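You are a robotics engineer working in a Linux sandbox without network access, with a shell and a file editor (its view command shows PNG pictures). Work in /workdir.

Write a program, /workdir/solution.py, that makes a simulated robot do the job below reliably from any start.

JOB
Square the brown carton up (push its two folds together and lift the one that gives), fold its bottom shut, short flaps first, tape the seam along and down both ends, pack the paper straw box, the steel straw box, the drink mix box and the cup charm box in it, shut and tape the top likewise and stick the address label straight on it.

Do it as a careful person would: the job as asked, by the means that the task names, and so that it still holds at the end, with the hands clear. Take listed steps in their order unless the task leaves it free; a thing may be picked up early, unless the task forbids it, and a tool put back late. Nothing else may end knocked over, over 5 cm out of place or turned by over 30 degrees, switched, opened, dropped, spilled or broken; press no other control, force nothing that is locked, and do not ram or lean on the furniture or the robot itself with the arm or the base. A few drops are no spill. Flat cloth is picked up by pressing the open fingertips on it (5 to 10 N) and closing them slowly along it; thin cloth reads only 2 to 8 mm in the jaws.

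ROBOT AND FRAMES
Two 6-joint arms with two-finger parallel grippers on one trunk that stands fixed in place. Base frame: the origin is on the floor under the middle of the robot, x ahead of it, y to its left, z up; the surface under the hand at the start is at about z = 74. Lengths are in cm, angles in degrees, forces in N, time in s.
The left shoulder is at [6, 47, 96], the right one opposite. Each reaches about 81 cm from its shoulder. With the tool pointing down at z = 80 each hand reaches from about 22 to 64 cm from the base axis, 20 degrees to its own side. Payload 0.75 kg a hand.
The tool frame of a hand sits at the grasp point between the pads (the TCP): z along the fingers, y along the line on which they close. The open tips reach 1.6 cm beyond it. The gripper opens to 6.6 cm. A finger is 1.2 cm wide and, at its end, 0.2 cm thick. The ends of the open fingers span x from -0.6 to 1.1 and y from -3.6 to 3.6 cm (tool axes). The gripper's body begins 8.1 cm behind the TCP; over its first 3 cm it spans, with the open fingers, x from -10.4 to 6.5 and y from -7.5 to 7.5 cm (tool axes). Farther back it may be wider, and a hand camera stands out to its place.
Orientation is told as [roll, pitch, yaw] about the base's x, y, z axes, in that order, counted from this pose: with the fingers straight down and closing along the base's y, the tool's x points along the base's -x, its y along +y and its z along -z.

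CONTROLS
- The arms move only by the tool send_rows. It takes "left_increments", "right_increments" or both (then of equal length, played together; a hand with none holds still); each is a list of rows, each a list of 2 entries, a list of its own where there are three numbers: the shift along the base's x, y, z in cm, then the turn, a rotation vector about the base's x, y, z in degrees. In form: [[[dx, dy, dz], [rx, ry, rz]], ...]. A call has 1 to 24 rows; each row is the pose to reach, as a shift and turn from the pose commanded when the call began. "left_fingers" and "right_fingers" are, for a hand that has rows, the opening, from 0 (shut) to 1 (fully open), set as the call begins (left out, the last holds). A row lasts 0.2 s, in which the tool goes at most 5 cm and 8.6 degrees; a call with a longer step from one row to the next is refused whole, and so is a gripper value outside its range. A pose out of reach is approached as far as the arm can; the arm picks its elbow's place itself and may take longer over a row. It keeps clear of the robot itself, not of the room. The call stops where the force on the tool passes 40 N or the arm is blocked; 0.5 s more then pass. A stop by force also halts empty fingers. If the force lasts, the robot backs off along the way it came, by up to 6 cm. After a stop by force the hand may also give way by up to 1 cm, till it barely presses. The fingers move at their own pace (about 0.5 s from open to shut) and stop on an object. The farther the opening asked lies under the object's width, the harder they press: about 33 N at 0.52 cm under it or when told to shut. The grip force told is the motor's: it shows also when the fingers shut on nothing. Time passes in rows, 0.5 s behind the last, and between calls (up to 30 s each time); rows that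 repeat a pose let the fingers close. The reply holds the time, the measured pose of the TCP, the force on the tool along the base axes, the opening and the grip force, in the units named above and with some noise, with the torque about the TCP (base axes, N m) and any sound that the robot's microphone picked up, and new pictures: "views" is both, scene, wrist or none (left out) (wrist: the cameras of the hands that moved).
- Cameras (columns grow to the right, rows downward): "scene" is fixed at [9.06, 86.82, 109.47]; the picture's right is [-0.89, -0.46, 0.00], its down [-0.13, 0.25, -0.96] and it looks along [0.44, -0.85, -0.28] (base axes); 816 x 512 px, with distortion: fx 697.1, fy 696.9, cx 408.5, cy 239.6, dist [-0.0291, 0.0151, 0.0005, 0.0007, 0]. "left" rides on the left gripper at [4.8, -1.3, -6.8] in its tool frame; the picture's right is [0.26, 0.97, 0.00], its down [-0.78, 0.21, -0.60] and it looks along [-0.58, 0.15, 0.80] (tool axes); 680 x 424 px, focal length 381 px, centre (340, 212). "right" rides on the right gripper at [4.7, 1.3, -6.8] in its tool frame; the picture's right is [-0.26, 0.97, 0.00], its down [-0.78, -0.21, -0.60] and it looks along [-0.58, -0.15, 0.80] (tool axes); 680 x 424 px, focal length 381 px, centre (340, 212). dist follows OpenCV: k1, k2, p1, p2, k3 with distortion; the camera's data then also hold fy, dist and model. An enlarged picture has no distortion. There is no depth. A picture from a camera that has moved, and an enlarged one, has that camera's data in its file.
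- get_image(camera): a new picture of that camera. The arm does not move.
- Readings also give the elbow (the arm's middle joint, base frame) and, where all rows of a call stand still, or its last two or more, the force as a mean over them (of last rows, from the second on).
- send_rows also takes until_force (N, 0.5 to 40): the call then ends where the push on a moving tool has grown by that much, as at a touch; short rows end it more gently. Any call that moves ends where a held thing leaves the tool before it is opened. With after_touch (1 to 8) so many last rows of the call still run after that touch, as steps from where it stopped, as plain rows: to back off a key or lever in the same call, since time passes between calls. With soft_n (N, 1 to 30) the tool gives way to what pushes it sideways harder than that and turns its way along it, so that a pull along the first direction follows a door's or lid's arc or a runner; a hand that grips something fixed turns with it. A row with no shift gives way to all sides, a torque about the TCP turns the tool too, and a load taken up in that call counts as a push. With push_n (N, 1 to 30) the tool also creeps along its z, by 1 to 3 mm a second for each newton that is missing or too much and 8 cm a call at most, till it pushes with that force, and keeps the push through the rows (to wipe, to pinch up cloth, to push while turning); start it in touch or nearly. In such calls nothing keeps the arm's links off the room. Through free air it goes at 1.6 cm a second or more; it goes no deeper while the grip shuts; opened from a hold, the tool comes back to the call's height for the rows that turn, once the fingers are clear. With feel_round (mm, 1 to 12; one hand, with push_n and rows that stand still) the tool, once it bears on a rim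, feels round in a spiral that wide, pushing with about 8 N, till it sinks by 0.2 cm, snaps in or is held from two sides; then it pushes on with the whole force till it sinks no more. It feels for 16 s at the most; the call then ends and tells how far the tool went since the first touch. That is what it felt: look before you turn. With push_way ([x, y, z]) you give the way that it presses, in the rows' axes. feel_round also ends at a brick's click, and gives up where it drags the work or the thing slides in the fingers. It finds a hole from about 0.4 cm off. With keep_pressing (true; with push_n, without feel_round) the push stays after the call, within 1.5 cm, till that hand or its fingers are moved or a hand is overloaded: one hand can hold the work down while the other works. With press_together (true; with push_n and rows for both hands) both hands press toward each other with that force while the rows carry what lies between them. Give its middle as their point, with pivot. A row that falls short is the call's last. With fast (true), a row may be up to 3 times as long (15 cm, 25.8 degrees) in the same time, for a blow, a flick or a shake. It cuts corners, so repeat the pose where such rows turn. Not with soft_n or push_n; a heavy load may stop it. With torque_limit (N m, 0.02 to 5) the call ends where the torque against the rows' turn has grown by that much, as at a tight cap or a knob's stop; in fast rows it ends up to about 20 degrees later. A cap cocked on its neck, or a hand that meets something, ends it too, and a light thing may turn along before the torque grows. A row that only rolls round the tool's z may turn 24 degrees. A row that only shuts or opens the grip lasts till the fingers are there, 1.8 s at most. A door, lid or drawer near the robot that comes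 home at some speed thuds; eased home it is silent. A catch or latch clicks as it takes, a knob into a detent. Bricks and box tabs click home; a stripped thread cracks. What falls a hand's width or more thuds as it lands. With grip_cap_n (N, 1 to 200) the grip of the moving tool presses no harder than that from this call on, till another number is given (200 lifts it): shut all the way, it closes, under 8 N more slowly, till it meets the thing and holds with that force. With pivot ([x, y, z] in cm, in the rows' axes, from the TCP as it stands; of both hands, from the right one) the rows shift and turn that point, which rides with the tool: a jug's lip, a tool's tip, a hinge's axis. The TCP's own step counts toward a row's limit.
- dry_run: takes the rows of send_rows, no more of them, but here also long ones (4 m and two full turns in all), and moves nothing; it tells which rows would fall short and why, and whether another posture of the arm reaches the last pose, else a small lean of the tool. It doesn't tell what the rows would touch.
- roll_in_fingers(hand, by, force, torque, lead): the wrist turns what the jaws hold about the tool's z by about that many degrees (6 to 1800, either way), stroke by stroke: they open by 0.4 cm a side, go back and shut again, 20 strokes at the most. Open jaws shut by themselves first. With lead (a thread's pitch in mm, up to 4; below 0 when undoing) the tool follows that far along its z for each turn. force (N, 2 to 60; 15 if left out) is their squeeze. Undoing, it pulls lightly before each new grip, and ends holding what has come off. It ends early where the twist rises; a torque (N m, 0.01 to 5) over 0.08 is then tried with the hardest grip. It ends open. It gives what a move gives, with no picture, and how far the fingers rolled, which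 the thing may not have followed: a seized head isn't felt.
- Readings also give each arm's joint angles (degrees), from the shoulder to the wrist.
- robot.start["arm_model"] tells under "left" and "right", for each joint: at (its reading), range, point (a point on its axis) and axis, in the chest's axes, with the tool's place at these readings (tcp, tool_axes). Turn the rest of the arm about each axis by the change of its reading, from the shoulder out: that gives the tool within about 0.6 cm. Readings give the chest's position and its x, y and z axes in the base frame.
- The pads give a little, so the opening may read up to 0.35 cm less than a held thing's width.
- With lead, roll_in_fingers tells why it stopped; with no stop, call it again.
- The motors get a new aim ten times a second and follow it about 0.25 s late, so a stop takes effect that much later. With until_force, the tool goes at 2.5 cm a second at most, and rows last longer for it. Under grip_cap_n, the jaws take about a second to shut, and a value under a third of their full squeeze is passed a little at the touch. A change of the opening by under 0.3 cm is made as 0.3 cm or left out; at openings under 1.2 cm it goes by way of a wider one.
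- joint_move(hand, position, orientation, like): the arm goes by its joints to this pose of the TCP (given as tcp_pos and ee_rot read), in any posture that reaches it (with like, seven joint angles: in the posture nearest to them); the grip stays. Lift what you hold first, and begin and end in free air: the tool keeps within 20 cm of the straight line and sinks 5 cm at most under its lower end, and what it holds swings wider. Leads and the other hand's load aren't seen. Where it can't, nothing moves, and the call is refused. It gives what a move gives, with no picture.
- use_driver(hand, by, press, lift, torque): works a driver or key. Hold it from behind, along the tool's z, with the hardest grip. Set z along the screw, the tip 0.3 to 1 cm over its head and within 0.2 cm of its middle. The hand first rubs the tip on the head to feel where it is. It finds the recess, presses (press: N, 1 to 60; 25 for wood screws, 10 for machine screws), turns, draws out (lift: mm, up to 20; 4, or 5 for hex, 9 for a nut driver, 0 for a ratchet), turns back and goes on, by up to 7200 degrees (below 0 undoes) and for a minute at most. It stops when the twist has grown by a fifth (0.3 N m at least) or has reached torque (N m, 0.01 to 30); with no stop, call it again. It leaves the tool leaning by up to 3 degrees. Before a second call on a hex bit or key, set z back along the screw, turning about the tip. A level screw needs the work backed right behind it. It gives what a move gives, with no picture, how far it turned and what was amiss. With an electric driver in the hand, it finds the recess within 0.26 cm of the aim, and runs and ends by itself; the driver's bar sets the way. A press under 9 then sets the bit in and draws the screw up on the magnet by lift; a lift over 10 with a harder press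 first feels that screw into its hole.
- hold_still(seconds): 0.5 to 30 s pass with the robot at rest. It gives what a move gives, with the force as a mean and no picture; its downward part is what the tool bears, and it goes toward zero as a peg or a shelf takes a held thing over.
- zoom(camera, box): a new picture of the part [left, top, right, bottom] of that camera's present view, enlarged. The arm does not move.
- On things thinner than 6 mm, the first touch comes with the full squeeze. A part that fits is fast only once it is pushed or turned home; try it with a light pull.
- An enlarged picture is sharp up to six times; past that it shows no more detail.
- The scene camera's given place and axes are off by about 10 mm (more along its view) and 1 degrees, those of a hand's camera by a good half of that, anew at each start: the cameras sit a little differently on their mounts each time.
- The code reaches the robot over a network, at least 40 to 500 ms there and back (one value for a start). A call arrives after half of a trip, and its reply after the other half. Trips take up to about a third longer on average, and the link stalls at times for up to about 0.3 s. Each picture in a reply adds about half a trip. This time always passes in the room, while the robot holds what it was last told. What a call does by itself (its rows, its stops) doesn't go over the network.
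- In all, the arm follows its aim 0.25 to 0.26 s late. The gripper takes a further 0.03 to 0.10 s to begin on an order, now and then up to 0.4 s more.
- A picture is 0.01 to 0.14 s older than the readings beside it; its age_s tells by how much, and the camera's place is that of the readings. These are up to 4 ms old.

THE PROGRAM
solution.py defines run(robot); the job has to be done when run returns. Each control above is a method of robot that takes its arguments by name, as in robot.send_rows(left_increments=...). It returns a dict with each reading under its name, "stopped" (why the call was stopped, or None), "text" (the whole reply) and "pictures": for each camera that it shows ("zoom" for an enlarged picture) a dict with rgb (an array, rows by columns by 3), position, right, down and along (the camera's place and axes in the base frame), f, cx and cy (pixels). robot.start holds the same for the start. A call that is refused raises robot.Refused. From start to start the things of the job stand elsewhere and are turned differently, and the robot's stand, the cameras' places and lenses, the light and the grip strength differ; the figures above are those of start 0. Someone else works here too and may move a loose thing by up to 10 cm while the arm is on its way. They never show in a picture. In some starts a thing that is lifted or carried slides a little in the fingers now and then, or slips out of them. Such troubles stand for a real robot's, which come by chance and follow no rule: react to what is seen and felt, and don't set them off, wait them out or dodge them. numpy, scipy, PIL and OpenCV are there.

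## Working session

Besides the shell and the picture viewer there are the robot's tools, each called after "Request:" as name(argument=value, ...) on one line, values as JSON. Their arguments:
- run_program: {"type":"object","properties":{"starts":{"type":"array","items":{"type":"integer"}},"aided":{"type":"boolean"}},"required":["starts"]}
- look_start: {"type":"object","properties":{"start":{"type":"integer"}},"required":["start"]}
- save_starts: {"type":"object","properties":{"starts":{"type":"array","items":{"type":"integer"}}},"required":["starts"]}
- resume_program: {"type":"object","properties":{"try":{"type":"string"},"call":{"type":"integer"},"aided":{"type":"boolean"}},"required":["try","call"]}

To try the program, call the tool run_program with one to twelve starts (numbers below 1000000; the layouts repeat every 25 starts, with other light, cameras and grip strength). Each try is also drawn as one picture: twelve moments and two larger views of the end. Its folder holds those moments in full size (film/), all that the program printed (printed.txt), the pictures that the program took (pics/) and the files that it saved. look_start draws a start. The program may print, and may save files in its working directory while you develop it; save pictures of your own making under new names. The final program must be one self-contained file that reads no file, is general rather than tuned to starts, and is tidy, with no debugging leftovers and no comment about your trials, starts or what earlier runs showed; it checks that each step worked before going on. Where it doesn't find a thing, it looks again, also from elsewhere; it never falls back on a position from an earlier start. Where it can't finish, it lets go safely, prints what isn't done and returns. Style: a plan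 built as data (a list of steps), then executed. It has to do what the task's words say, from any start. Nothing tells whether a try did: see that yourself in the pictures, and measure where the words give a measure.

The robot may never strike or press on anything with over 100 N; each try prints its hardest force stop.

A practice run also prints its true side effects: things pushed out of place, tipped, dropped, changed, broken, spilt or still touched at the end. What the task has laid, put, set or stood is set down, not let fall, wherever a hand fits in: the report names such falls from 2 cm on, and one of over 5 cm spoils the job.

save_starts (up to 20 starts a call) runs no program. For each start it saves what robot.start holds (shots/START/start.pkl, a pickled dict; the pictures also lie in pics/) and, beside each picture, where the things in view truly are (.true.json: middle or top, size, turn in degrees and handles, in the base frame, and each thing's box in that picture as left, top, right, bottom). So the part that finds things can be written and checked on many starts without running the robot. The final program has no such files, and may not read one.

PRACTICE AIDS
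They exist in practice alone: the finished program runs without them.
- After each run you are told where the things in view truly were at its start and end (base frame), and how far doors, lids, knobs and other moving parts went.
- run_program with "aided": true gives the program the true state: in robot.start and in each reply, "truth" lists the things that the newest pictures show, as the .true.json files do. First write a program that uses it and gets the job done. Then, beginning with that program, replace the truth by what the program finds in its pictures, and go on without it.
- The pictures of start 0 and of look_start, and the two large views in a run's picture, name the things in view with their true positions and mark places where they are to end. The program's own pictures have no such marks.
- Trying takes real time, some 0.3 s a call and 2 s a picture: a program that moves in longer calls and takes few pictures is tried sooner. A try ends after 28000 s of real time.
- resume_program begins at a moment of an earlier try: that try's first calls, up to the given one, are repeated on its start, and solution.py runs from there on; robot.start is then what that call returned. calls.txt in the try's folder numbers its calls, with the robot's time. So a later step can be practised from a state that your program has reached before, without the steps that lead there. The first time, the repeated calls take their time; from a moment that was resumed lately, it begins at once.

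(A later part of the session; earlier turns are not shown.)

```bash
cd /workdir; cat dev/p0_math.py dev/p1_rig.py
```

```text
import re
from functools import partial

import cv2
import numpy as np
from scipy import ndimage, optimize
from scipy.spatial.transform import Rotation

# ---------------------------------------------------------------- geometry

X, Y, Z = np.eye(3)
TABLE = 74.0
TOOL_DOWN = np.diag([-1.0, 1.0, -1.0])
HANDS = ("left", "right")


def vec(*values):
    return np.array(values, float)


def unit(v):
    return np.asarray(v, float) / np.linalg.norm(v)


def turn(axis, degrees=1.0):
    """Rotation matrix of the rotation vector axis * degrees."""
    return cv2.Rodrigues(np.radians(np.asarray(axis, float) * degrees))[0]


def turn_vector(rot):
    return Rotation.from_matrix(rot).as_rotvec(degrees=True)


def sind(degrees):
    return np.sin(np.radians(degrees))


def cosd(degrees):
    return np.cos(np.radians(degrees))


def atand(y, x):
    return np.degrees(np.arctan2(y, x))


def wrap(degrees, period=360.0):
    return (degrees + period / 2) % period - period / 2


def aim(along, camera_side):
    """Tool axes with the fingers along `along` and the hand camera toward `camera_side`."""
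    z = unit(along)
    x = unit(camera_side - z * (camera_side @ z))
    return np.column_stack([x, np.cross(z, x), z])


def lean(toward, degrees, camera_side=None):
    """Tool axes with the fingers pointing down and by some degrees toward a level direction."""
    return aim(-Z * cosd(degrees) + toward * sind(degrees), -toward if camera_side is None else camera_side)


class Pose:
    """A rigid frame; `@` chains frames or carries points into the parent frame."""

    def __init__(self, p=(0, 0, 0), r=np.eye(3)):
        self.p, self.r = np.array(p, float), np.array(r, float)

    def __matmul__(self, other):
        if isinstance(other, Pose):
            return Pose(self.p + self.r @ other.p, self.r @ other.r)
        return np.asarray(other, float) @ self.r.T + self.p

    def __add__(self, shift):
        return Pose(self.p + shift, self.r)

    def __sub__(self, shift):
        return Pose(self.p - shift, self.r)

    def inv(self):
        return Pose(-self.r.T @ self.p, self.r.T)

    def turned(self, rot, about):
        return Pose(about + rot @ (self.p - about), rot @ self.r)

    def toward(self, other, share):
        return Pose(self.p + share * (other.p - self.p), turn(turn_vector(other.r @ self.r.T), share) @ self.r)

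    def gap(self, other):
        """Distance and angle to another pose."""
        return np.linalg.norm(other.p - self.p), np.linalg.norm(turn_vector(other.r @ self.r.T))

    @property
    def yaw(self):
        return atand(self.r[1, 0], self.r[0, 0])


def level(p, yaw):
    return Pose(p, turn(Z, yaw))


# ---------------------------------------------------------------- the arms' kinematics

SHOULDER = {"left": vec(6, 47, 96), "right": vec(6, -47, 96)}
MIRROR = {"left": vec(-1, 1, 1, -1, 1, -1), "right": np.ones(6)}
UPPER_ARM, FOREARM, HAND_LENGTH = vec(5.955, 0, 30), 30.0, 19.97
WRIST_ZERO = np.array([[0.0, 0, 1], [0, 1, 0], [-1, 0, 0]])
EASY_POSTURE = vec(30, 20, 90, 0, 70, 0)
JOINT_LOW, JOINT_HIGH = vec(-175, -104, 16, -175, -105, -175), vec(175, 70, 178, 175, 126, 175)


def forward(hand, joints):
    q = joints * MIRROR[hand]
    upper = turn(Z, q[0]) @ turn(Y, q[1])
    fore = upper @ turn(Y, q[2] - 90)
    tool = fore @ turn(X, q[3]) @ turn(Y, q[4]) @ turn(X, q[5]) @ WRIST_ZERO
    return Pose(SHOULDER[hand] + upper @ UPPER_ARM + FOREARM * fore[:, 0] + HAND_LENGTH * tool[:, 2], tool)


def postures(hand, pose):
    """The two sets of joint angles, wrist bent either way, that bring the tool to a pose or nearest to it."""
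    wrist = pose.p - HAND_LENGTH * pose.r[:, 2] - SHOULDER[hand]
    upper, span = np.linalg.norm(UPPER_ARM), np.linalg.norm(wrist)
    offset = atand(UPPER_ARM[0], UPPER_ARM[2])
    bend = np.degrees(np.arccos(np.clip((span**2 - upper**2 - FOREARM**2) / (2 * upper * FOREARM), -1, 1)))
    pitch = atand(np.hypot(wrist[0], wrist[1]), wrist[2]) - atand(FOREARM * sind(bend), upper + FOREARM * cosd(bend))
    arm = [atand(wrist[1], wrist[0]), pitch - offset, bend + offset]
    m = (turn(Z, arm[0]) @ turn(Y, arm[1] + arm[2] - 90)).T @ pose.r @ WRIST_ZERO.T
    roll, nod, spin = atand(m[1, 0], -m[2, 0]), atand(np.hypot(m[1, 0], m[2, 0]), m[0, 0]), atand(m[0, 1], m[0, 2])
    return [MIRROR[hand] * vec(*arm, *wrap(w)) for w in (vec(roll, nod, spin), vec(roll + 180, -nod, spin + 180))]


def inverse(hand, pose, near):
    """The joint angles for a tool pose that are reached from `near` without flipping the wrist."""
    return near + min((wrap(q - near) for q in postures(hand, pose)), key=lambda change: np.abs(change).sum())


def joint_margin(joints):
    """Degrees left to the nearest joint's end."""
    return min((joints - JOINT_LOW).min(), (JOINT_HIGH - joints).min())


def best_posture(hand, poses, near=EASY_POSTURE):
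    """The joint angles at the first pose from which the arm follows the others best, and its least margin."""
    rated = []
    for first in postures(hand, poses[0]):
        joints, margin = first, 25.0
        for pose in poses:
            joints = inverse(hand, pose, joints)
            margin = min(margin, joint_margin(joints))
        rated.append((margin - 0.02 * np.abs(first - near).sum(), margin, first))
    _, margin, first = max(rated, key=lambda entry: entry[0])
    return first, margin


# ---------------------------------------------------------------- moving the arms

JOINT_FRICTION = vec(0.23, 0.68, 0.46, 0.18, 0.14, 0.39)  # degrees by which each joint trails its aim
JOINT_SAG = np.array([[0, 0.026, 0.024, 0, 0, 0],  # degrees per cm of lever: of the wrist,
                      [0, 0, 0.01, 0.014, 0.02, 0],  # of the hand's length
                      [0, 0, 0, 0, 0.28, 0.35]])  # and of the tool's x axis
JOINT_GIVE = vec(0.21, 0.21, 0.21, 1.0, 1.0, 1.0)  # degrees per N m
FULL_GAP = 6.6
TIP = 1.6  # the fingertips reach this far beyond the TCP
FLANK = 21  # degrees by which the fingers widen on the side away from the camera
HAND_OUTLINE = np.array([[0, 3.6, TIP], [0, -3.6, TIP], [6.5, 0, -7], [-10.5, 0, -11], [0, 7.5, -8], [0, -7.5, -8],
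                         [0, 0, -24]])


class Trouble(Exception):
    """A step has not worked."""


def sag(hand, joints):
    """The angles by which the aims have to lead for the arm to bear its own weight."""
    def heights(q):
        pose = forward(hand, q)
        return vec(pose.p[2] - HAND_LENGTH * pose.r[2, 2], HAND_LENGTH * pose.r[2, 2], pose.r[2, 0])

    levers = (np.array([heights(joints + step) for step in np.eye(6)]) - heights(joints)) / np.radians(1)
    return (JOINT_SAG * levers.T).sum(axis=0)


def give(hand, joints, point, force):
    """The angles by which the joints yield to a force on a point of the tool."""
    def place(q):
        return forward(hand, q) @ point

    levers = (np.array([place(joints + step) for step in np.eye(6)]) - place(joints)) / np.radians(1) / 100
    return JOINT_GIVE * (levers @ force)


def at_tip(point, axes):
    """The tool pose that has its fingertips at `point`."""
    return Pose(point - TIP * axes[:, 2], axes)


class Push(Pose):
    """A tool pose in which a point of the tool presses with a force."""

    def __init__(self, pose, force, point=TIP * Z):
        super().__init__(pose.p, pose.r)
        self.force, self.point = np.array(force, float), point


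def between(a, b, share):
    """The goal part way from one goal to another."""
    pushes = [goal for goal in (a, b) if isinstance(goal, Push)]
    if not pushes:
        return a.toward(b, share)
    first, last = (getattr(goal, "force", np.zeros(3)) for goal in (a, b))
    return Push(a.toward(b, share), first + share * (last - first), pushes[-1].point)


def sweep(hand, joints, hold, first, last, rows=16):
    """Tool poses that carry a held thing's middle along a straight line while the wrist joints turn evenly."""
    start, end = inverse(hand, first @ hold, joints), inverse(hand, last @ hold, EASY_POSTURE)
    poses = []
    for share in np.linspace(0, 1, rows + 1):
        q, wanted = start + share * (end - start), first.p + share * (last.p - first.p)
        q[:3] = optimize.least_squares(lambda arm: forward(hand, vec(*arm, *q[3:])) @ hold.inv().p - wanted, q[:3]).x
        poses.append(forward(hand, q))
    return poses


def read_pose(reply, hand):
    rot = Rotation.from_euler("xyz", reply[hand + "_ee_rot"], degrees=True).as_matrix()
    return Pose(reply[hand + "_tcp_pos"], rot @ TOOL_DOWN)


def camera_pose(picture):
    axes = np.column_stack([picture["right"], picture["down"], picture["along"]])
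    return Pose(picture["position"], Rotation.from_matrix(axes).as_matrix())


class Arm:
    """Where one hand truly is and is meant to be, and the command that brings the soft joints there."""

    def __init__(self, name, start):
        self.name = name
        self.error = np.zeros(6)  # true joint angles less the read ones
        self.mount = read_pose(start, name).inv() @ camera_pose(start["pictures"][name])
        self.mount_error = Pose()
        self.load = None  # the point of the tool at which a held thing weighs, and its weight
        self.outline = HAND_OUTLINE
        self.read(start)
        self.stand()
        self.sent = Pose(forward(name, self.joints + sag(name, self.joints)).p, TOOL_DOWN)

    def read(self, reply):
        name = self.name
        self.read_joints = inverse(name, read_pose(reply, name), np.delete(reply[name + "_joint angles"], 2))
        self.gap = reply[name + "_finger_gap"]

    @property
    def pose(self):
        return forward(self.name, self.read_joints + self.error)

    def stand(self):
        """Take the present pose as the goal, as the robot does after a stop."""
        self.joints, self.goal = self.read_joints + self.error, self.pose
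        self.lag, self.trim, self.lead = np.zeros(6), np.zeros(6), np.zeros(6)
        self.sent = forward(self.name, self.read_joints)

    def calibrate(self, numbers):
        self.joints = self.joints + numbers[6:] - self.error
        self.mount_error, self.error = Pose(numbers[:3], turn(numbers[3:6])), numbers[6:]
        self.goal = forward(self.name, self.joints)

    def command_for(self, goal):
        joints = inverse(self.name, goal, self.joints)
        self.lag = np.clip(self.lag + 3 * (joints - self.joints), -JOINT_FRICTION, JOINT_FRICTION)
        self.joints, self.goal = joints, goal
        self.lead = self.lag + self.trim + sag(self.name, joints)
        if self.load:
            self.lead -= give(self.name, joints, self.load[0], -Z * self.load[1])
        if isinstance(goal, Push):
            self.lead += give(self.name, joints, goal.point, goal.force)
        return forward(self.name, np.clip(joints - self.error + self.lead, JOINT_LOW + 1, JOINT_HIGH - 1))


class Rig:
    """The two arms, moved by poses."""

    def __init__(self, robot):
        self.robot = robot
        self.arms = {hand: Arm(hand, robot.start) for hand in HANDS}
        self.left, self.right = self.arms["left"], self.arms["right"]
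        self.ceiling = TABLE + 10  # the hands travel above this height
        self.heard = ""

    def note(self, reply):
        for hand, arm in self.arms.items():
            if hand + "_tcp_pos" in reply:
                arm.read(reply)
        self.heard += "".join(line for line in reply["text"].splitlines() if line.startswith("heard"))
        return reply

    def play(self, paths, gaps=None, **options):
        """Send lists of goal poses, one for each row. Returns why the call was stopped, or None."""
        commands = self.within_row_limits({h: [self.arms[h].command_for(g) for g in path] for h, path in paths.items()})
        fingers = {h + "_fingers": float(np.clip(g / FULL_GAP, 0, 1)) for h, g in (gaps or {}).items()}
        for first in range(0, max(map(len, commands.values())), 22):
            rows = {}
            for hand, poses in commands.items():
                arm, part = self.arms[hand], poses[first:first + 22]
                rows[hand + "_increments"] = [
                    [(c.p - arm.sent.p).tolist(), turn_vector(c.r @ arm.sent.r.T).tolist()] for c in part]
                arm.sent = part[-1]
            reply = self.note(self.robot.send_rows(**rows, **fingers, **options))
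            for hand in commands:
                arm = self.arms[hand]
                if reply["stopped"]:
                    arm.stand()
                elif re.search(rf"{hand} hand out of reach.*\b{len(part)}\b", reply["text"]):
                    arm.sent = forward(hand, arm.read_joints + arm.lead)
            if reply["stopped"]:
                return reply["stopped"]
        return None

    def within_row_limits(self, commands):
        """Split rows that are too long."""
        out = {h: [self.arms[h].sent] for h in commands}
        for row in zip(*commands.values()):
            last = {h: out[h][-1] for h in commands}
            parts = 1 + int(max(np.max(last[h].gap(c) / vec(4.8, 8.0)) for h, c in zip(commands, row)))
            for hand, pose in zip(commands, row):
                out[hand] += [last[hand].toward(pose, (k + 1) / parts) for k in range(parts)]
        return {h: poses[1:] for h, poses in out.items()}

    def move(self, left=None, right=None, step=4.0, spin=7.0, rest=0, gaps=None, **options):
        """Go straight to a pose, or through a list of them; `step` cm and `spin` degrees a row at most."""
        ways = {h: w if isinstance(w, list) else [w] for h, w in zip(HANDS, (left, right)) if w is not None}
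        for hand in gaps or {}:
            ways.setdefault(hand, [self.arms[hand].goal])
        paths = {h: [self.arms[h].goal] for h in ways}
        for leg in range(max(map(len, ways.values()))):
            ends = {h: (paths[h][-1], w[min(leg, len(w) - 1)]) for h, w in ways.items()}
            rows = 1 + int(max(np.max(a.gap(b) / vec(step, spin)) for a, b in ends.values()) - 1e-6)
            rise = max(np.linalg.norm(getattr(b, "force", 0) - getattr(a, "force", 0)) for a, b in ends.values())
            rows = max(rows, int(rise / 4))
            for hand, (a, b) in ends.items():
                paths[hand] += [between(a, b, (k + 1) / rows) for k in range(rows)]
        stopped = self.play({h: p[1:] + p[-1:] * rest for h, p in paths.items()}, gaps, **options)
        if stopped and "until_force" not in options:
            raise Trouble(f"a move was stopped: {stopped}")
        return stopped

    def travel(self, left=None, right=None, gaps=None):
        """Go joint by joint, above the ceiling, to a pose or to the first of a list in a posture that suits all."""
        ways = {}
        for hand, goal in zip(HANDS, (left, right)):
            if goal is not None:
                arm = self.arms[hand]
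                joints = best_posture(hand, goal if isinstance(goal, list) else [goal], arm.joints)[0]
                if joints[4] * arm.joints[4] < 150:
                    self.flip_wrist(arm, joints)
                ways[hand], arm.trim = (arm.joints, joints), np.zeros(6)
        rows = 1 + int(max(np.abs(b - a).max() for a, b in ways.values()) / 6)
        paths = {}
        for hand, (a, b) in ways.items():
            poses = [forward(hand, a + (b - a) * k / rows) for k in range(rows + 1)]
            paths[hand] = [self.lifted(self.arms[hand], pose) for pose in poses] + poses[-1:]
        self.move(**paths, spin=7.7, rest=1, gaps=gaps)

    def lifted(self, arm, pose, spare=0.0):
        return pose + Z * max(0, self.ceiling + spare - (pose @ arm.outline)[:, 2].min())

    def flip_wrist(self, arm, joints):
        """Rows cannot be trusted to lead through the straight wrist, so the arm goes by its joints."""
        self.move(**{arm.name: self.lifted(arm, arm.goal, 5)})
        goal = self.lifted(arm, forward(arm.name, joints), 5)
        arm.joints, arm.lag, arm.trim = inverse(arm.name, goal, joints), np.zeros(6), np.zeros(6)
        arm.sent = arm.command_for(goal)
        angles = Rotation.from_matrix(arm.sent.r @ TOOL_DOWN).as_euler("xyz", degrees=True)
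        reply = self.note(self.robot.joint_move(hand=arm.name, position=arm.sent.p.tolist(), orientation=angles.tolist(),
                                                like=np.insert(arm.joints, 2, 0).tolist()))
        if reply["stopped"]:
            arm.stand()
            raise Trouble(f"the {arm.name} arm was stopped on its way")

    def settle(self, *hands, within=0.15, tries=2):
        """In free air: trim the commands until the hands stand where they are meant to."""
        for _ in range(tries):
            off = [self.arms[h] for h in hands if np.any(self.arms[h].pose.gap(self.arms[h].goal) > vec(within, 0.8))]
            if not off:
                break
            for arm in off:
                miss = np.clip(arm.joints - arm.read_joints - arm.error, -2, 2)
                arm.trim, arm.lag = arm.trim + 0.8 * miss, np.clip(arm.lag + 1.5 * miss, -JOINT_FRICTION, JOINT_FRICTION)
            self.move(**{arm.name: arm.goal for arm in off}, rest=1)

    def grip(self, rows=4, **gaps):
        options = {k: gaps.pop(k) for k in list(gaps) if k not in HANDS}
        self.move(gaps=gaps, rest=rows - 1, **options)
```

```bash
cd /workdir; cat dev/p3_things.py dev/p5_job.py dev/devlib.py; cat dev/e27.py dev/b.sh
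```

```text
# ---------------------------------------------------------------- the carton

LENGTH, WIDTH, HEIGHT, FLAP, BOARD = 21.0, 14.0, 9.6, 7.0, 0.36
WALLS = ("front", "left", "back", "right")
LONG, SHORT = ("front", "back"), ("left", "right")
ENDS = {"bottom": -1, "top": 1}


class Carton:
    """The carton's own frame: x toward its left wall, y toward its back wall, z from its bottom to its top.

    `opening` is the angle between the front and the end walls (0 flat, 90 square); flaps count from
    0 (in line with the wall) to 90 (shut).
    """

    def __init__(self, pose, opening=90.0, flaps=None):
        self.pose, self.opening = pose, opening
        self.flaps = dict(flaps or {(wall, end): 0.0 for wall in WALLS for end in ENDS})

    def wall(self, name):
        """A frame in the middle of the wall's board: x along the wall, y inward, z toward the top."""
        across = vec(-cosd(self.opening), sind(self.opening), 0)
        middle, along = {"front": (-WIDTH / 2 * across, X), "left": (LENGTH / 2 * X, across),
                         "back": (WIDTH / 2 * across, -X), "right": (-LENGTH / 2 * X, -across)}[name]
        inward = np.cross(Z, along)
        return self.pose @ Pose(middle - inward * BOARD / 2, np.column_stack([along, inward, Z]))

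    def flap(self, wall, end, angle=None):
        """A frame in the middle of the flap's crease: x along it, y to the inner face, z to the free edge."""
        sign = ENDS[end]
        crease = Pose(Z * sign * (HEIGHT / 2 - (BOARD if wall in SHORT else 0)), np.diag([sign, 1, sign]))
        return self.wall(wall) @ crease @ Pose(r=turn(X, -(self.flaps[wall, end] if angle is None else angle)))

    def blocks(self):
        parts = []
        for name in WALLS:
            wall, half = self.wall(name), (LENGTH if name in LONG else WIDTH) / 2
            parts.append(Block(wall, (-half, -BOARD / 2, -HEIGHT / 2), (half, BOARD / 2, HEIGHT / 2), "card"))
            half -= BOARD
            parts += [Block(self.flap(name, end), (-half, -BOARD / 2, 0), (half, BOARD / 2, FLAP), "card") for end in ENDS]
        return parts

    def moved(self, pose):
        return Carton(pose, self.opening, self.flaps)

    def opened(self, opening):
        """The same carton at another opening, its front wall where it was."""
        shift = vec(cosd(self.opening) - cosd(opening), sind(opening) - sind(self.opening), 0) * WIDTH / 2
        return Carton(self.pose @ Pose(shift), opening, self.flaps)

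    def bent(self, flaps):
        return Carton(self.pose, self.opening, {**self.flaps, **flaps})

    def upright(self):
        """For a standing carton: the level frame in its middle with x away from the robot and y along the seam."""
        return level(self.pose.p, wrap(self.pose.yaw - 90, 180))

    def sides(self):
        """For a standing carton: the walls on the robot's left and right, the near one and the far one."""
        return SHORT[::int(np.sign(self.pose.r[1, 0]))] + LONG[::int(np.sign(self.pose.r[0, 1]))]

    def footing(self):
        """For a carton that lies on its front wall: the level frame on the table under that wall's middle."""
        return level((*self.wall("front").p[:2], TABLE), self.pose.yaw - 90)


def fit_carton(views, known, reach, swing, loose=()):
    """Fit the carton's place and opening to pictures, and the angles of the flaps that are named as loose."""
    def model(pose, opening, *angles):
        return known.moved(pose).opened(opening).bent(dict(zip(loose, angles)))

    def blocks(*numbers):
        return model(*numbers).blocks()

    def agreement(angles):
        trusts = [view.edge_matches(blocks(pose, *angles), view.camera, 4)[4] for view in views]
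        return (np.concatenate(trusts) - 0.3).sum() - 0.03 * np.abs(angles - expected).sum()

    expected = vec(known.opening, *(known.flaps[flap] for flap in loose))
    give_way = 6 if known.opening > 10 else 0.3
    pose, angles, support = place(views, lambda at, opening: blocks(at, opening, *expected[1:]), known.pose, reach, swing,
                                  expected[:1], [give_way])
    angles = vec(*angles, *expected[1:])
    for flap in np.eye(len(angles), dtype=bool)[1:]:
        angles = max((np.where(flap, angle, angles) for angle in range(-45, 106, 5)), key=agreement)
    if loose:
        pose, angles, support = place(views, blocks, pose, 0, 0, angles, [give_way] + [6] * len(loose))
    return model(pose, *angles), support


def flat_carton(pose):
    """The folded carton whose middle lies at a level pose, its top flaps toward that pose's x."""
    return Carton(pose @ Pose((0, 0, 0.6), np.column_stack([Y, Z, X])), 2.0)


# ---------------------------------------------------------------- the tape gun, the goods and the label

GUN_ROLL, GUN_ROLLER, GUN_NOSE = vec(3.76, 1.09, 0), vec(14.05, -4.9, 0.2), vec(14.5, -5, -2.9)
GUN_REST, GUN_WEIGHT, ROLLER_RADIUS = 2.9, 4.9, 1.25
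GOODS = {"steel straw box": (vec(16, 4, 2.4), "blue"), "paper straw box": (vec(16, 4, 3.2), "red"),
         "drink mix box": (vec(7, 4.5, 3.6), "orange"), "cup charm box": (vec(6, 4.5, 3), "purple")}
TRAY_FLOOR = TABLE + 0.4
LABEL, FEEDER_TOP = vec(11.4, 7.6, 0.02), TABLE + 7.5


def disc(frame, radius, low, high, colour):
    half = radius * vec(cosd(15), sind(15)) * 1.01
    return [Block(frame @ level((0, 0, 0), a), (*-half, low), (*half, high), colour) for a in range(0, 180, 30)]


def gun_blocks(pose):
    """The gun lies on its side: x from the handle to the nose, y from the roller to the tape roll."""
    axle = pose @ Pose(GUN_ROLL)
    handle = Block(pose, (-15.05, -2.7, -1.6), (-2.1, -0.68, 1.6), "red")
    return [handle] + disc(axle, 5.42, -2.15, 2.65, "card") + disc(axle, 3.8, -2.25, 2.75, "red")


def goods_blocks(name, pose):
    size, colour = GOODS[name]
    return [Block(pose, -size / 2, size / 2, colour)]


def label_blocks(pose):
    return [Block(pose, -LABEL / 2, LABEL / 2, "white")]


# ---------------------------------------------------------------- keeping track of the things

class Bench:
    """What is known of the things on the table, and how it is found out."""

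    def __init__(self, robot):
        self.rig = Rig(robot)
        self.eyes = Eyes(self.rig)
        self.carton = self.gun = self.gun_home = self.label = None
        self.goods = {}

    def search(self, what, hand, blocks_at, pose, sights, reach, swing, least=0.6):
        """Look for a thing from one (heading, dip, distance) after another until it is found."""
        for sight in sights:
            view = self.eyes.look(hand, pose.p, *sight)
            found, _, support = place([view], blocks_at, pose, reach, swing)
            dbg(what, pose=found, support=support, views=[view], built=[(view.camera, blocks_at(found))])  # DEV
            if support > least:
                return found
        raise Trouble(f"the {what} was not found")

    def calibrate(self):
        self.rig.travel(**PARK, gaps=dict(left=FULL_GAP, right=FULL_GAP))
        sights = [(-50, 62, 50), (-70, 55, 52), (-30, 55, 52)]
        rough = self.search("flat carton", "left", lambda pose: flat_carton(pose).blocks(), level((46, -7, TABLE), 0),
                            sights, 20, 36, least=0.25)
        self.carton = flat_carton(self.eyes.calibrate(rough))

    def survey(self):
        middle = self.carton.pose.p
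        self.find_label(level((middle[0] + 9, middle[1] - 24, FEEDER_TOP), 0))
        self.find_gun(level((self.label.p[0] - 9, self.label.p[1] - 17, TABLE + GUN_REST), 0))
        self.gun_home = self.gun
        self.rig.travel(right=PARK["right"])
        for name, (size, _) in GOODS.items():
            self.goods[name] = level((middle[0], middle[1] + 40, TRAY_FLOOR + size[2] / 2), 0)
        self.find_goods(list(GOODS))
        self.rig.travel(left=PARK["left"])

    def find_label(self, near):
        sights = [(20, 70, 36), (0, 55, 34), (50, 60, 38)]
        self.label = self.search("label", "right", label_blocks, near, sights, 14, 30)

    def find_gun(self, near):
        sights = [(0, 78, 38), (-30, 60, 38), (30, 60, 42)]
        self.gun = self.search("tape gun", "right", gun_blocks, near, sights, 14, 36)

    def find_goods(self, names):
        """Find boxes near where they were last seen; a box that glare or a finger hides gets another look."""
        missing = list(names)
        for sight in [(0, 72, 36), (-45, 58, 36), (45, 58, 36), (0, 50, 40)]:
            view = self.eyes.look("left", np.mean([self.goods[name].p for name in missing], axis=0), *sight)
            for name in list(missing):
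                pose, _, support = place([view], partial(goods_blocks, name), self.goods[name], 18, 36)
                dbg(name, pose=pose, support=support, views=[view], built=[(view.camera, goods_blocks(name, pose))])  # DEV
                if support > 0.55:
                    self.goods[name] = pose
                    missing.remove(name)
            if not missing:
                return
        raise Trouble(f"the {missing[0]} was not found")

    def set_carton(self, carton):
        self.carton = carton
        self.rig.ceiling = max(FEEDER_TOP, *((b.pose @ (CORNERS * b.half))[:, 2].max() for b in carton.blocks())) + 2.5

    def find_carton(self, loose=(), hands=HANDS):
        """Look at the carton from both sides, and from elsewhere while the pictures leave doubt."""
        guesses = [(self.carton, 3, 8), (self.carton, 12, 30)]
        if abs(self.carton.pose.r[2, 2]) < 0.5:
            guesses += [(self.carton.opened(opening), 8, 18) for opening in (2, 25, 40, 55, 70, 85)]
        best, views = (None, 0), []
        for heading, dip in [(55, 52), (30, 62), (80, 45)]:
            for hand in hands:
                views.append(self.eyes.look(hand, self.carton.pose.p, -SIDE[hand] * heading, dip, 48))
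            for guess in guesses:
                best = max(best, fit_carton(views, *guess, loose), key=lambda fit: fit[1])
                if best[1] > 0.65:
                    break
            dbg('carton', carton=best[0], support=best[1], views=views, built=[(v.camera, best[0].blocks()) for v in views])  # DEV
            if best[1] > 0.65:
                break
        if best[1] < 0.5:
            raise Trouble("the carton was not found")
        self.set_carton(best[0])

    def carton_is_there(self):
        """A glance from where the hands stand. If the carton has been moved, it is looked for anew."""
        views = [self.eyes.shoot(hand) for hand in HANDS if self.rig.arms[hand].gap > FULL_GAP - 0.5]
        carton, support = fit_carton(views, self.carton, 0, 0)
        dbg('glance', carton=carton, support=support, views=views, built=[(v.camera, carton.blocks()) for v in views])  # DEV
        if support > 0.5 and np.all(self.carton.pose.gap(carton.pose) < vec(1, 4)):
            return True
        self.find_carton()
        return False

    def approach(self, standoffs, gaps):
        """Bring the hands to the poses that standoffs() gives for the carton, which may be moved meanwhile."""
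        for attempt in range(3):
            before, goals = self.carton.pose, standoffs()
            self.rig.travel(**goals, gaps={hand: FULL_GAP for hand in goals})
            if self.carton_is_there():
                break
            if np.all(before.gap(self.carton.pose) < vec(1, 4)):
                self.rig.travel(**standoffs())
                break
        else:
            raise Trouble("the carton does not stay where it is")
        self.rig.grip(rows=2, **gaps)

import pickle, base64, sys, time, io, traceback
np.set_printoptions(precision=2, suppress=True, linewidth=200)
DEV={'truth':{},'n':0,'pics':0}
def T(o): return {t['name'].replace('brown carton ',''):t for t in o.get('truth',[])}
class Tap:
    def __init__(s,robot,n=0): s.r=robot; DEV['n']=n; s.start=robot.start; s.Refused=robot.Refused; DEV['truth'].update(T(robot.start)); DEV['scene']=DEV.get('scene') or {k:v for k,v in robot.start.get('pictures',{}).get('scene',{}).items() if k!='rgb'}; DEV['robot']=s
    def __getattr__(s,name):
        f=getattr(s.r,name)
        def call(**kw):
            DEV['n']+=1; o=f(**kw); DEV['last']=o
            if o.get('truth'): DEV['truth'].update(T(o)); DEV['seen']=o
            for l in o['text'].split('\n'):
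                if name in('send_rows','hold_still','joint_move') and not l.startswith(('time','left_','right_','chest','stops so')) and 'joints allow' not in l and not l.startswith('heard: rip'): print(f"   >> #{DEV['n']}",l[:200])
            return o
        return call
def zoom_at(P,size):
    p=DEV['scene']; d=np.array(P,float)-p['position']; z=d@p['along']; u,v=p['cx']+p['f']*(d@p['right'])/z,p['cy']+p['f']*(d@p['down'])/z; H,W=512,816
    r=min(size/2*p['f']/z,W/2-1); rh=r*H/W; u=np.clip(u,r,W-r); v=np.clip(v,rh,H-rh)
    return DEV['robot'].zoom(camera='scene',box=[int(u-r),int(v-rh),int(u+r),int(v+rh)])
def st(b,tag='',hands=HANDS):
    s=f"{tag} #{DEV['n']}"
    for h in hands:
        a=b.arms[h]; s+=f" | {h[0]} p={a.pose.p.round(1)} e={(a.pose.p-a.goal.p).round(1)} er={np.round(turn_vector(a.pose.r@a.goal.r.T),0)} g={a.gap} m={joint_margin(a.joints):.0f}"
    print(s)
def ck(job,name):
    r=job.rig.robot; job.rig.robot=None; f=io.BytesIO()
    class P(pickle.Pickler):
        def persistent_id(s,o):
            if isinstance(o,type) and globals().get(o.__name__) is o and o.__module__==__name__: return o.__name__
    P(f).dump((job,DEV['scene'])); pickle.dump((DEV['n'],None,f.getvalue()),open(f'ck_{name}.pkl','wb')); job.rig.robot=r
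RESUME=AFTER=None
def begin(robot):
    if RESUME is None: return Job(Tap(robot))
    n,_,s=pickle.loads(base64.b64decode(RESUME))
    class U(pickle.Unpickler):
        def persistent_load(s,n): return globals()[n]
    job,DEV['scene']=U(io.BytesIO(s)).load(); job.rig.robot=Tap(robot,n); job.rig.note(robot.start); return job
def overlay(view,camera,blocks,text=''):
    im=cv2.resize(view.rgb,None,fx=1.5,fy=1.5); im[cv2.resize(view.clear,None,fx=1.5,fy=1.5)<.5]//=2
    m=view.edge_matches(blocks,camera,3)
    if len(m[0]):
        for p,t,s in zip(camera.project(block_points(blocks,m[0],m[1])),m[4],m[5]):
            cv2.circle(im,(int(1.5*p[0]+.75),int(1.5*p[1]+.75)),2,(255,0,0) if t<.2 else (0,255,0) if s else (0,255,255),-1)
    cv2.putText(im,text,(6,28),0,.9,(255,255,0),2); return im
def gun_true(t,near,ty=None):
    c=np.array(t['centre']); h=np.array(t['handles'][0])
    def f(w):
        R=turn(w)@near.r; tl=np.degrees(np.arccos(np.clip(R[2,2],-1,1)))
        return np.r_[(c+R@vec(-9.35,-1.83,0.05)-h)/.05,(tl-t['tilt'])/.4,wrap(atand(R[1,0],R[0,0])-t['yaw'])*np.hypot(R[0,0],R[1,0])/.5*(abs(R[2,0])<.9),w/100,(0 if ty is None else (R[:,2]@ty)/.03)]
    return Pose(c,turn(optimize.least_squares(f,np.zeros(3)+.01).x)@near.r)
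def carton_true(t,prior):
    fl=dict(prior.flaps); th=prior.opening
    for w in WALLS:
        for e in ENDS:
            if f'{w} {e} flap' in t: fl[w,e]=t[f'{w} {e} flap']['now']
    for w in ('left','right','back'):
        if f'{w} wall' in t: th=t[f'{w} wall']['now'] if w!='back' else 180-t[f'{w} wall']['now']
    def mk(x): return Carton(Pose(prior.pose.p+x[:3],turn(x[3:6])@prior.pose.r),th,fl)
    def f(x):
        c=mk(x); r=[x*1e-3]
        if 'brown carton' in t: r.append(c.wall('front').p-t['brown carton']['centre'])
        for w in WALLS:
            if f'{w} wall' in t: r.append(c.wall(w).p-t[f'{w} wall']['centre'])
            for e in ENDS:
                d=t.get(f'{w} {e} flap')
                if d: F=c.flap(w,e); r+=[F.p-d['pivot'],F@vec(0,0,3.5)-d['centre']]
        return np.concatenate(r)
    s=optimize.least_squares(f,np.zeros(6)); c=mk(s.x); c.err=np.abs(s.fun).max(); return c
def cs(c):
    return f"p={c.pose.p.round(1)} yaw={c.pose.yaw:.0f} ez={c.pose.r[2,2]:.2f} o={c.opening:.0f} "+' '.join(e[0]+'='+','.join(str(round(c.flaps[w,e])) for w in WALLS) for e in ENDS if any(abs(c.flaps[w,e])>2 for w in WALLS))
def see(prior,tag='',size=55):
    t=T(zoom_at(prior.pose.p,size))
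    if t: c=carton_true(t,prior); print('  true',tag,f"#{DEV['n']}",cs(c)); return c
NAMES={'label':'address label','tape gun':'red tape gun'}
def dbg(tag,views=(),built=(),pose=None,carton=None,support=0,**kw):
    s=f"{tag} #{DEV['n']} sup={support:.2f}"
    if pose is not None:
        s+=f" p={pose.p.round(1)} yaw={pose.yaw:.1f}"; t=DEV['truth'].get(NAMES.get(tag,tag))
        if t: s+=f"  err={(pose.p-t['centre']).round(1)} {wrap(pose.yaw-t['yaw'],90):.1f}"
    if carton is not None:
        s+=' '+cs(carton)
        if DEV.get('seen') and DEV['seen'] is DEV['last']:
            c=carton_true(T(DEV['seen']),carton); s+=f" ERR={(carton.pose.p-c.pose.p).round(1)}{turn_vector(carton.pose.r@c.pose.r.T).round(0)} o{carton.opening-c.opening:.0f} "+' '.join(f'{k[0][0]}{k[1][0]}{carton.flaps[k]-v:.0f}' for k,v in c.flaps.items() if abs(carton.flaps[k]-v)>4)
    if 'numbers' in kw: n=kw.pop('numbers'); d=kw.pop('doubt'); s+=f"\n  L{n[:12].round(1)} R{n[12:24].round(1)}\n  doubt {d[[0,1,2,6,7,8,9,10]]} {d[[12,13,14,18,19,20,21,22]]}"
    if not (DEV.get('quiet') and support>DEV['quiet'] and tag!='carton'): print(s,*[f'{k}={v}' for k,v in kw.items()])
    if views and tag!='cal': pickle.dump(([(cv2.imencode('.png',v.rgb)[1],v.camera.pose.p,v.camera.pose.r,v.white) for v in views],DEV['truth'],T(DEV.get('seen',{}))),open(f"v{DEV['n']:04d}_{tag.split()[0]}.pkl",'wb'))
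    for v,b in zip(views,built):
        DEV['pics']+=1; cv2.imwrite(f"v{DEV['n']:04d}_{DEV['pics']:03d}_{tag.split()[0]}.jpg",overlay(v,*b,f"#{DEV['n']} {tag} {support:.2f}")[:,:,::-1])
def ik(h,p): q,m=best_posture(h,p if isinstance(p,list) else [p]); return q.round(),round(m)
def steps(j,*names):
    names=[n if isinstance(n,tuple) else (n,) for n in names]; keys=['_'.join(map(str,n)).replace(' ','') for n in names]
    for n in names[keys.index(AFTER)+1 if AFTER in keys else 0:]:
        print('==',*n)
        try: getattr(j,n[0])(*n[1:])
        except Trouble as e: print('TROUBLE',e); see(j.carton,'end'); return False
        ck(j,'_'.join(map(str,n)).replace(' ',''))
    return True
def run(robot):
    j=begin(robot); DEV['quiet']=.55
    steps(j,'calibrate','survey','align','open_carton','square_carton','stand_carton',('fold_short_flaps','bottom'),('fold_long_flaps','bottom'))
#!/bin/bash
# usage: b.sh exp.py [try ckname]
cd /workdir
cat $(ls dev/p[0-9]*.py) dev/devlib.py > solution.py
if [ -n "$2" ]; then python3 - <<P >> solution.py
import base64,pickle,sys
d=open('runs/$2/ck_$3.pkl','rb').read(); print('RESUME=%r; AFTER="$3"'%base64.b64encode(d)); print('resume $2 call',pickle.loads(d)[0],file=sys.stderr)
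P
fi
cat dev/$1 >> solution.py; python3 -m py_compile solution.py; date
```

View /workdir/runs/073_start6/film.png

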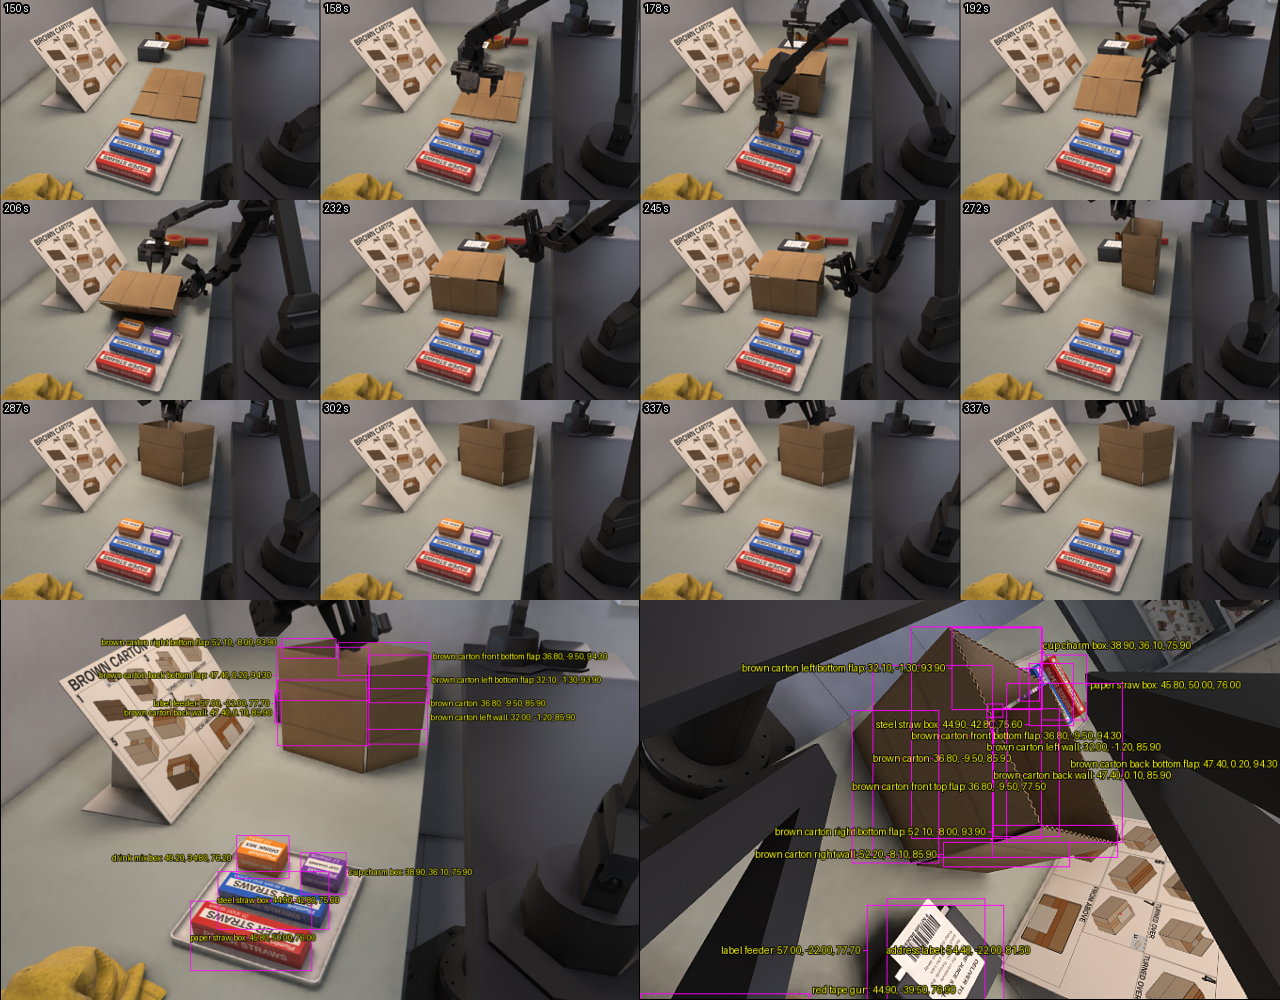

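```bash
cd /workdir; ls dev
```

```text
b.sh
c1.py
c2.py
c3.py
c4.py
c5.py
cal0.pkl
cal2.pkl
clash.py
devlib.py
devlib_old.py
e1.py
e10.py
e11.py
e12.py
e13.py
e14.py
e15.py
e16.py
e17.py
e18.py
e19.py
e2.py
e20.py
e21.py
e22.py
e23.py
e24.py
e25.py
e26.py
e27.py
e28.py
e29.py
e3.py
e30.py
e4.py
e5.py
e6.py
e7.py
e8.py
e9.py
fitj.py
fitj2.py
fitj3.py
fitk.py
g1.py
g2.py
g3.py
g4.py
g5.py
g6.py
hist.py
k1.py
k2.py
k3.py
k4.py
kin.py
lay.py
lib0.py
mont.py
off.py
p0_math.py
p1_rig.py
p2_sight.py
p3_things.py
p4_eyes.py
p5_job.py
p6_fold.py
p9_tmp.py
s1.py
sim.py
sub.py
vis.py
vm.sh
zm.sh
```

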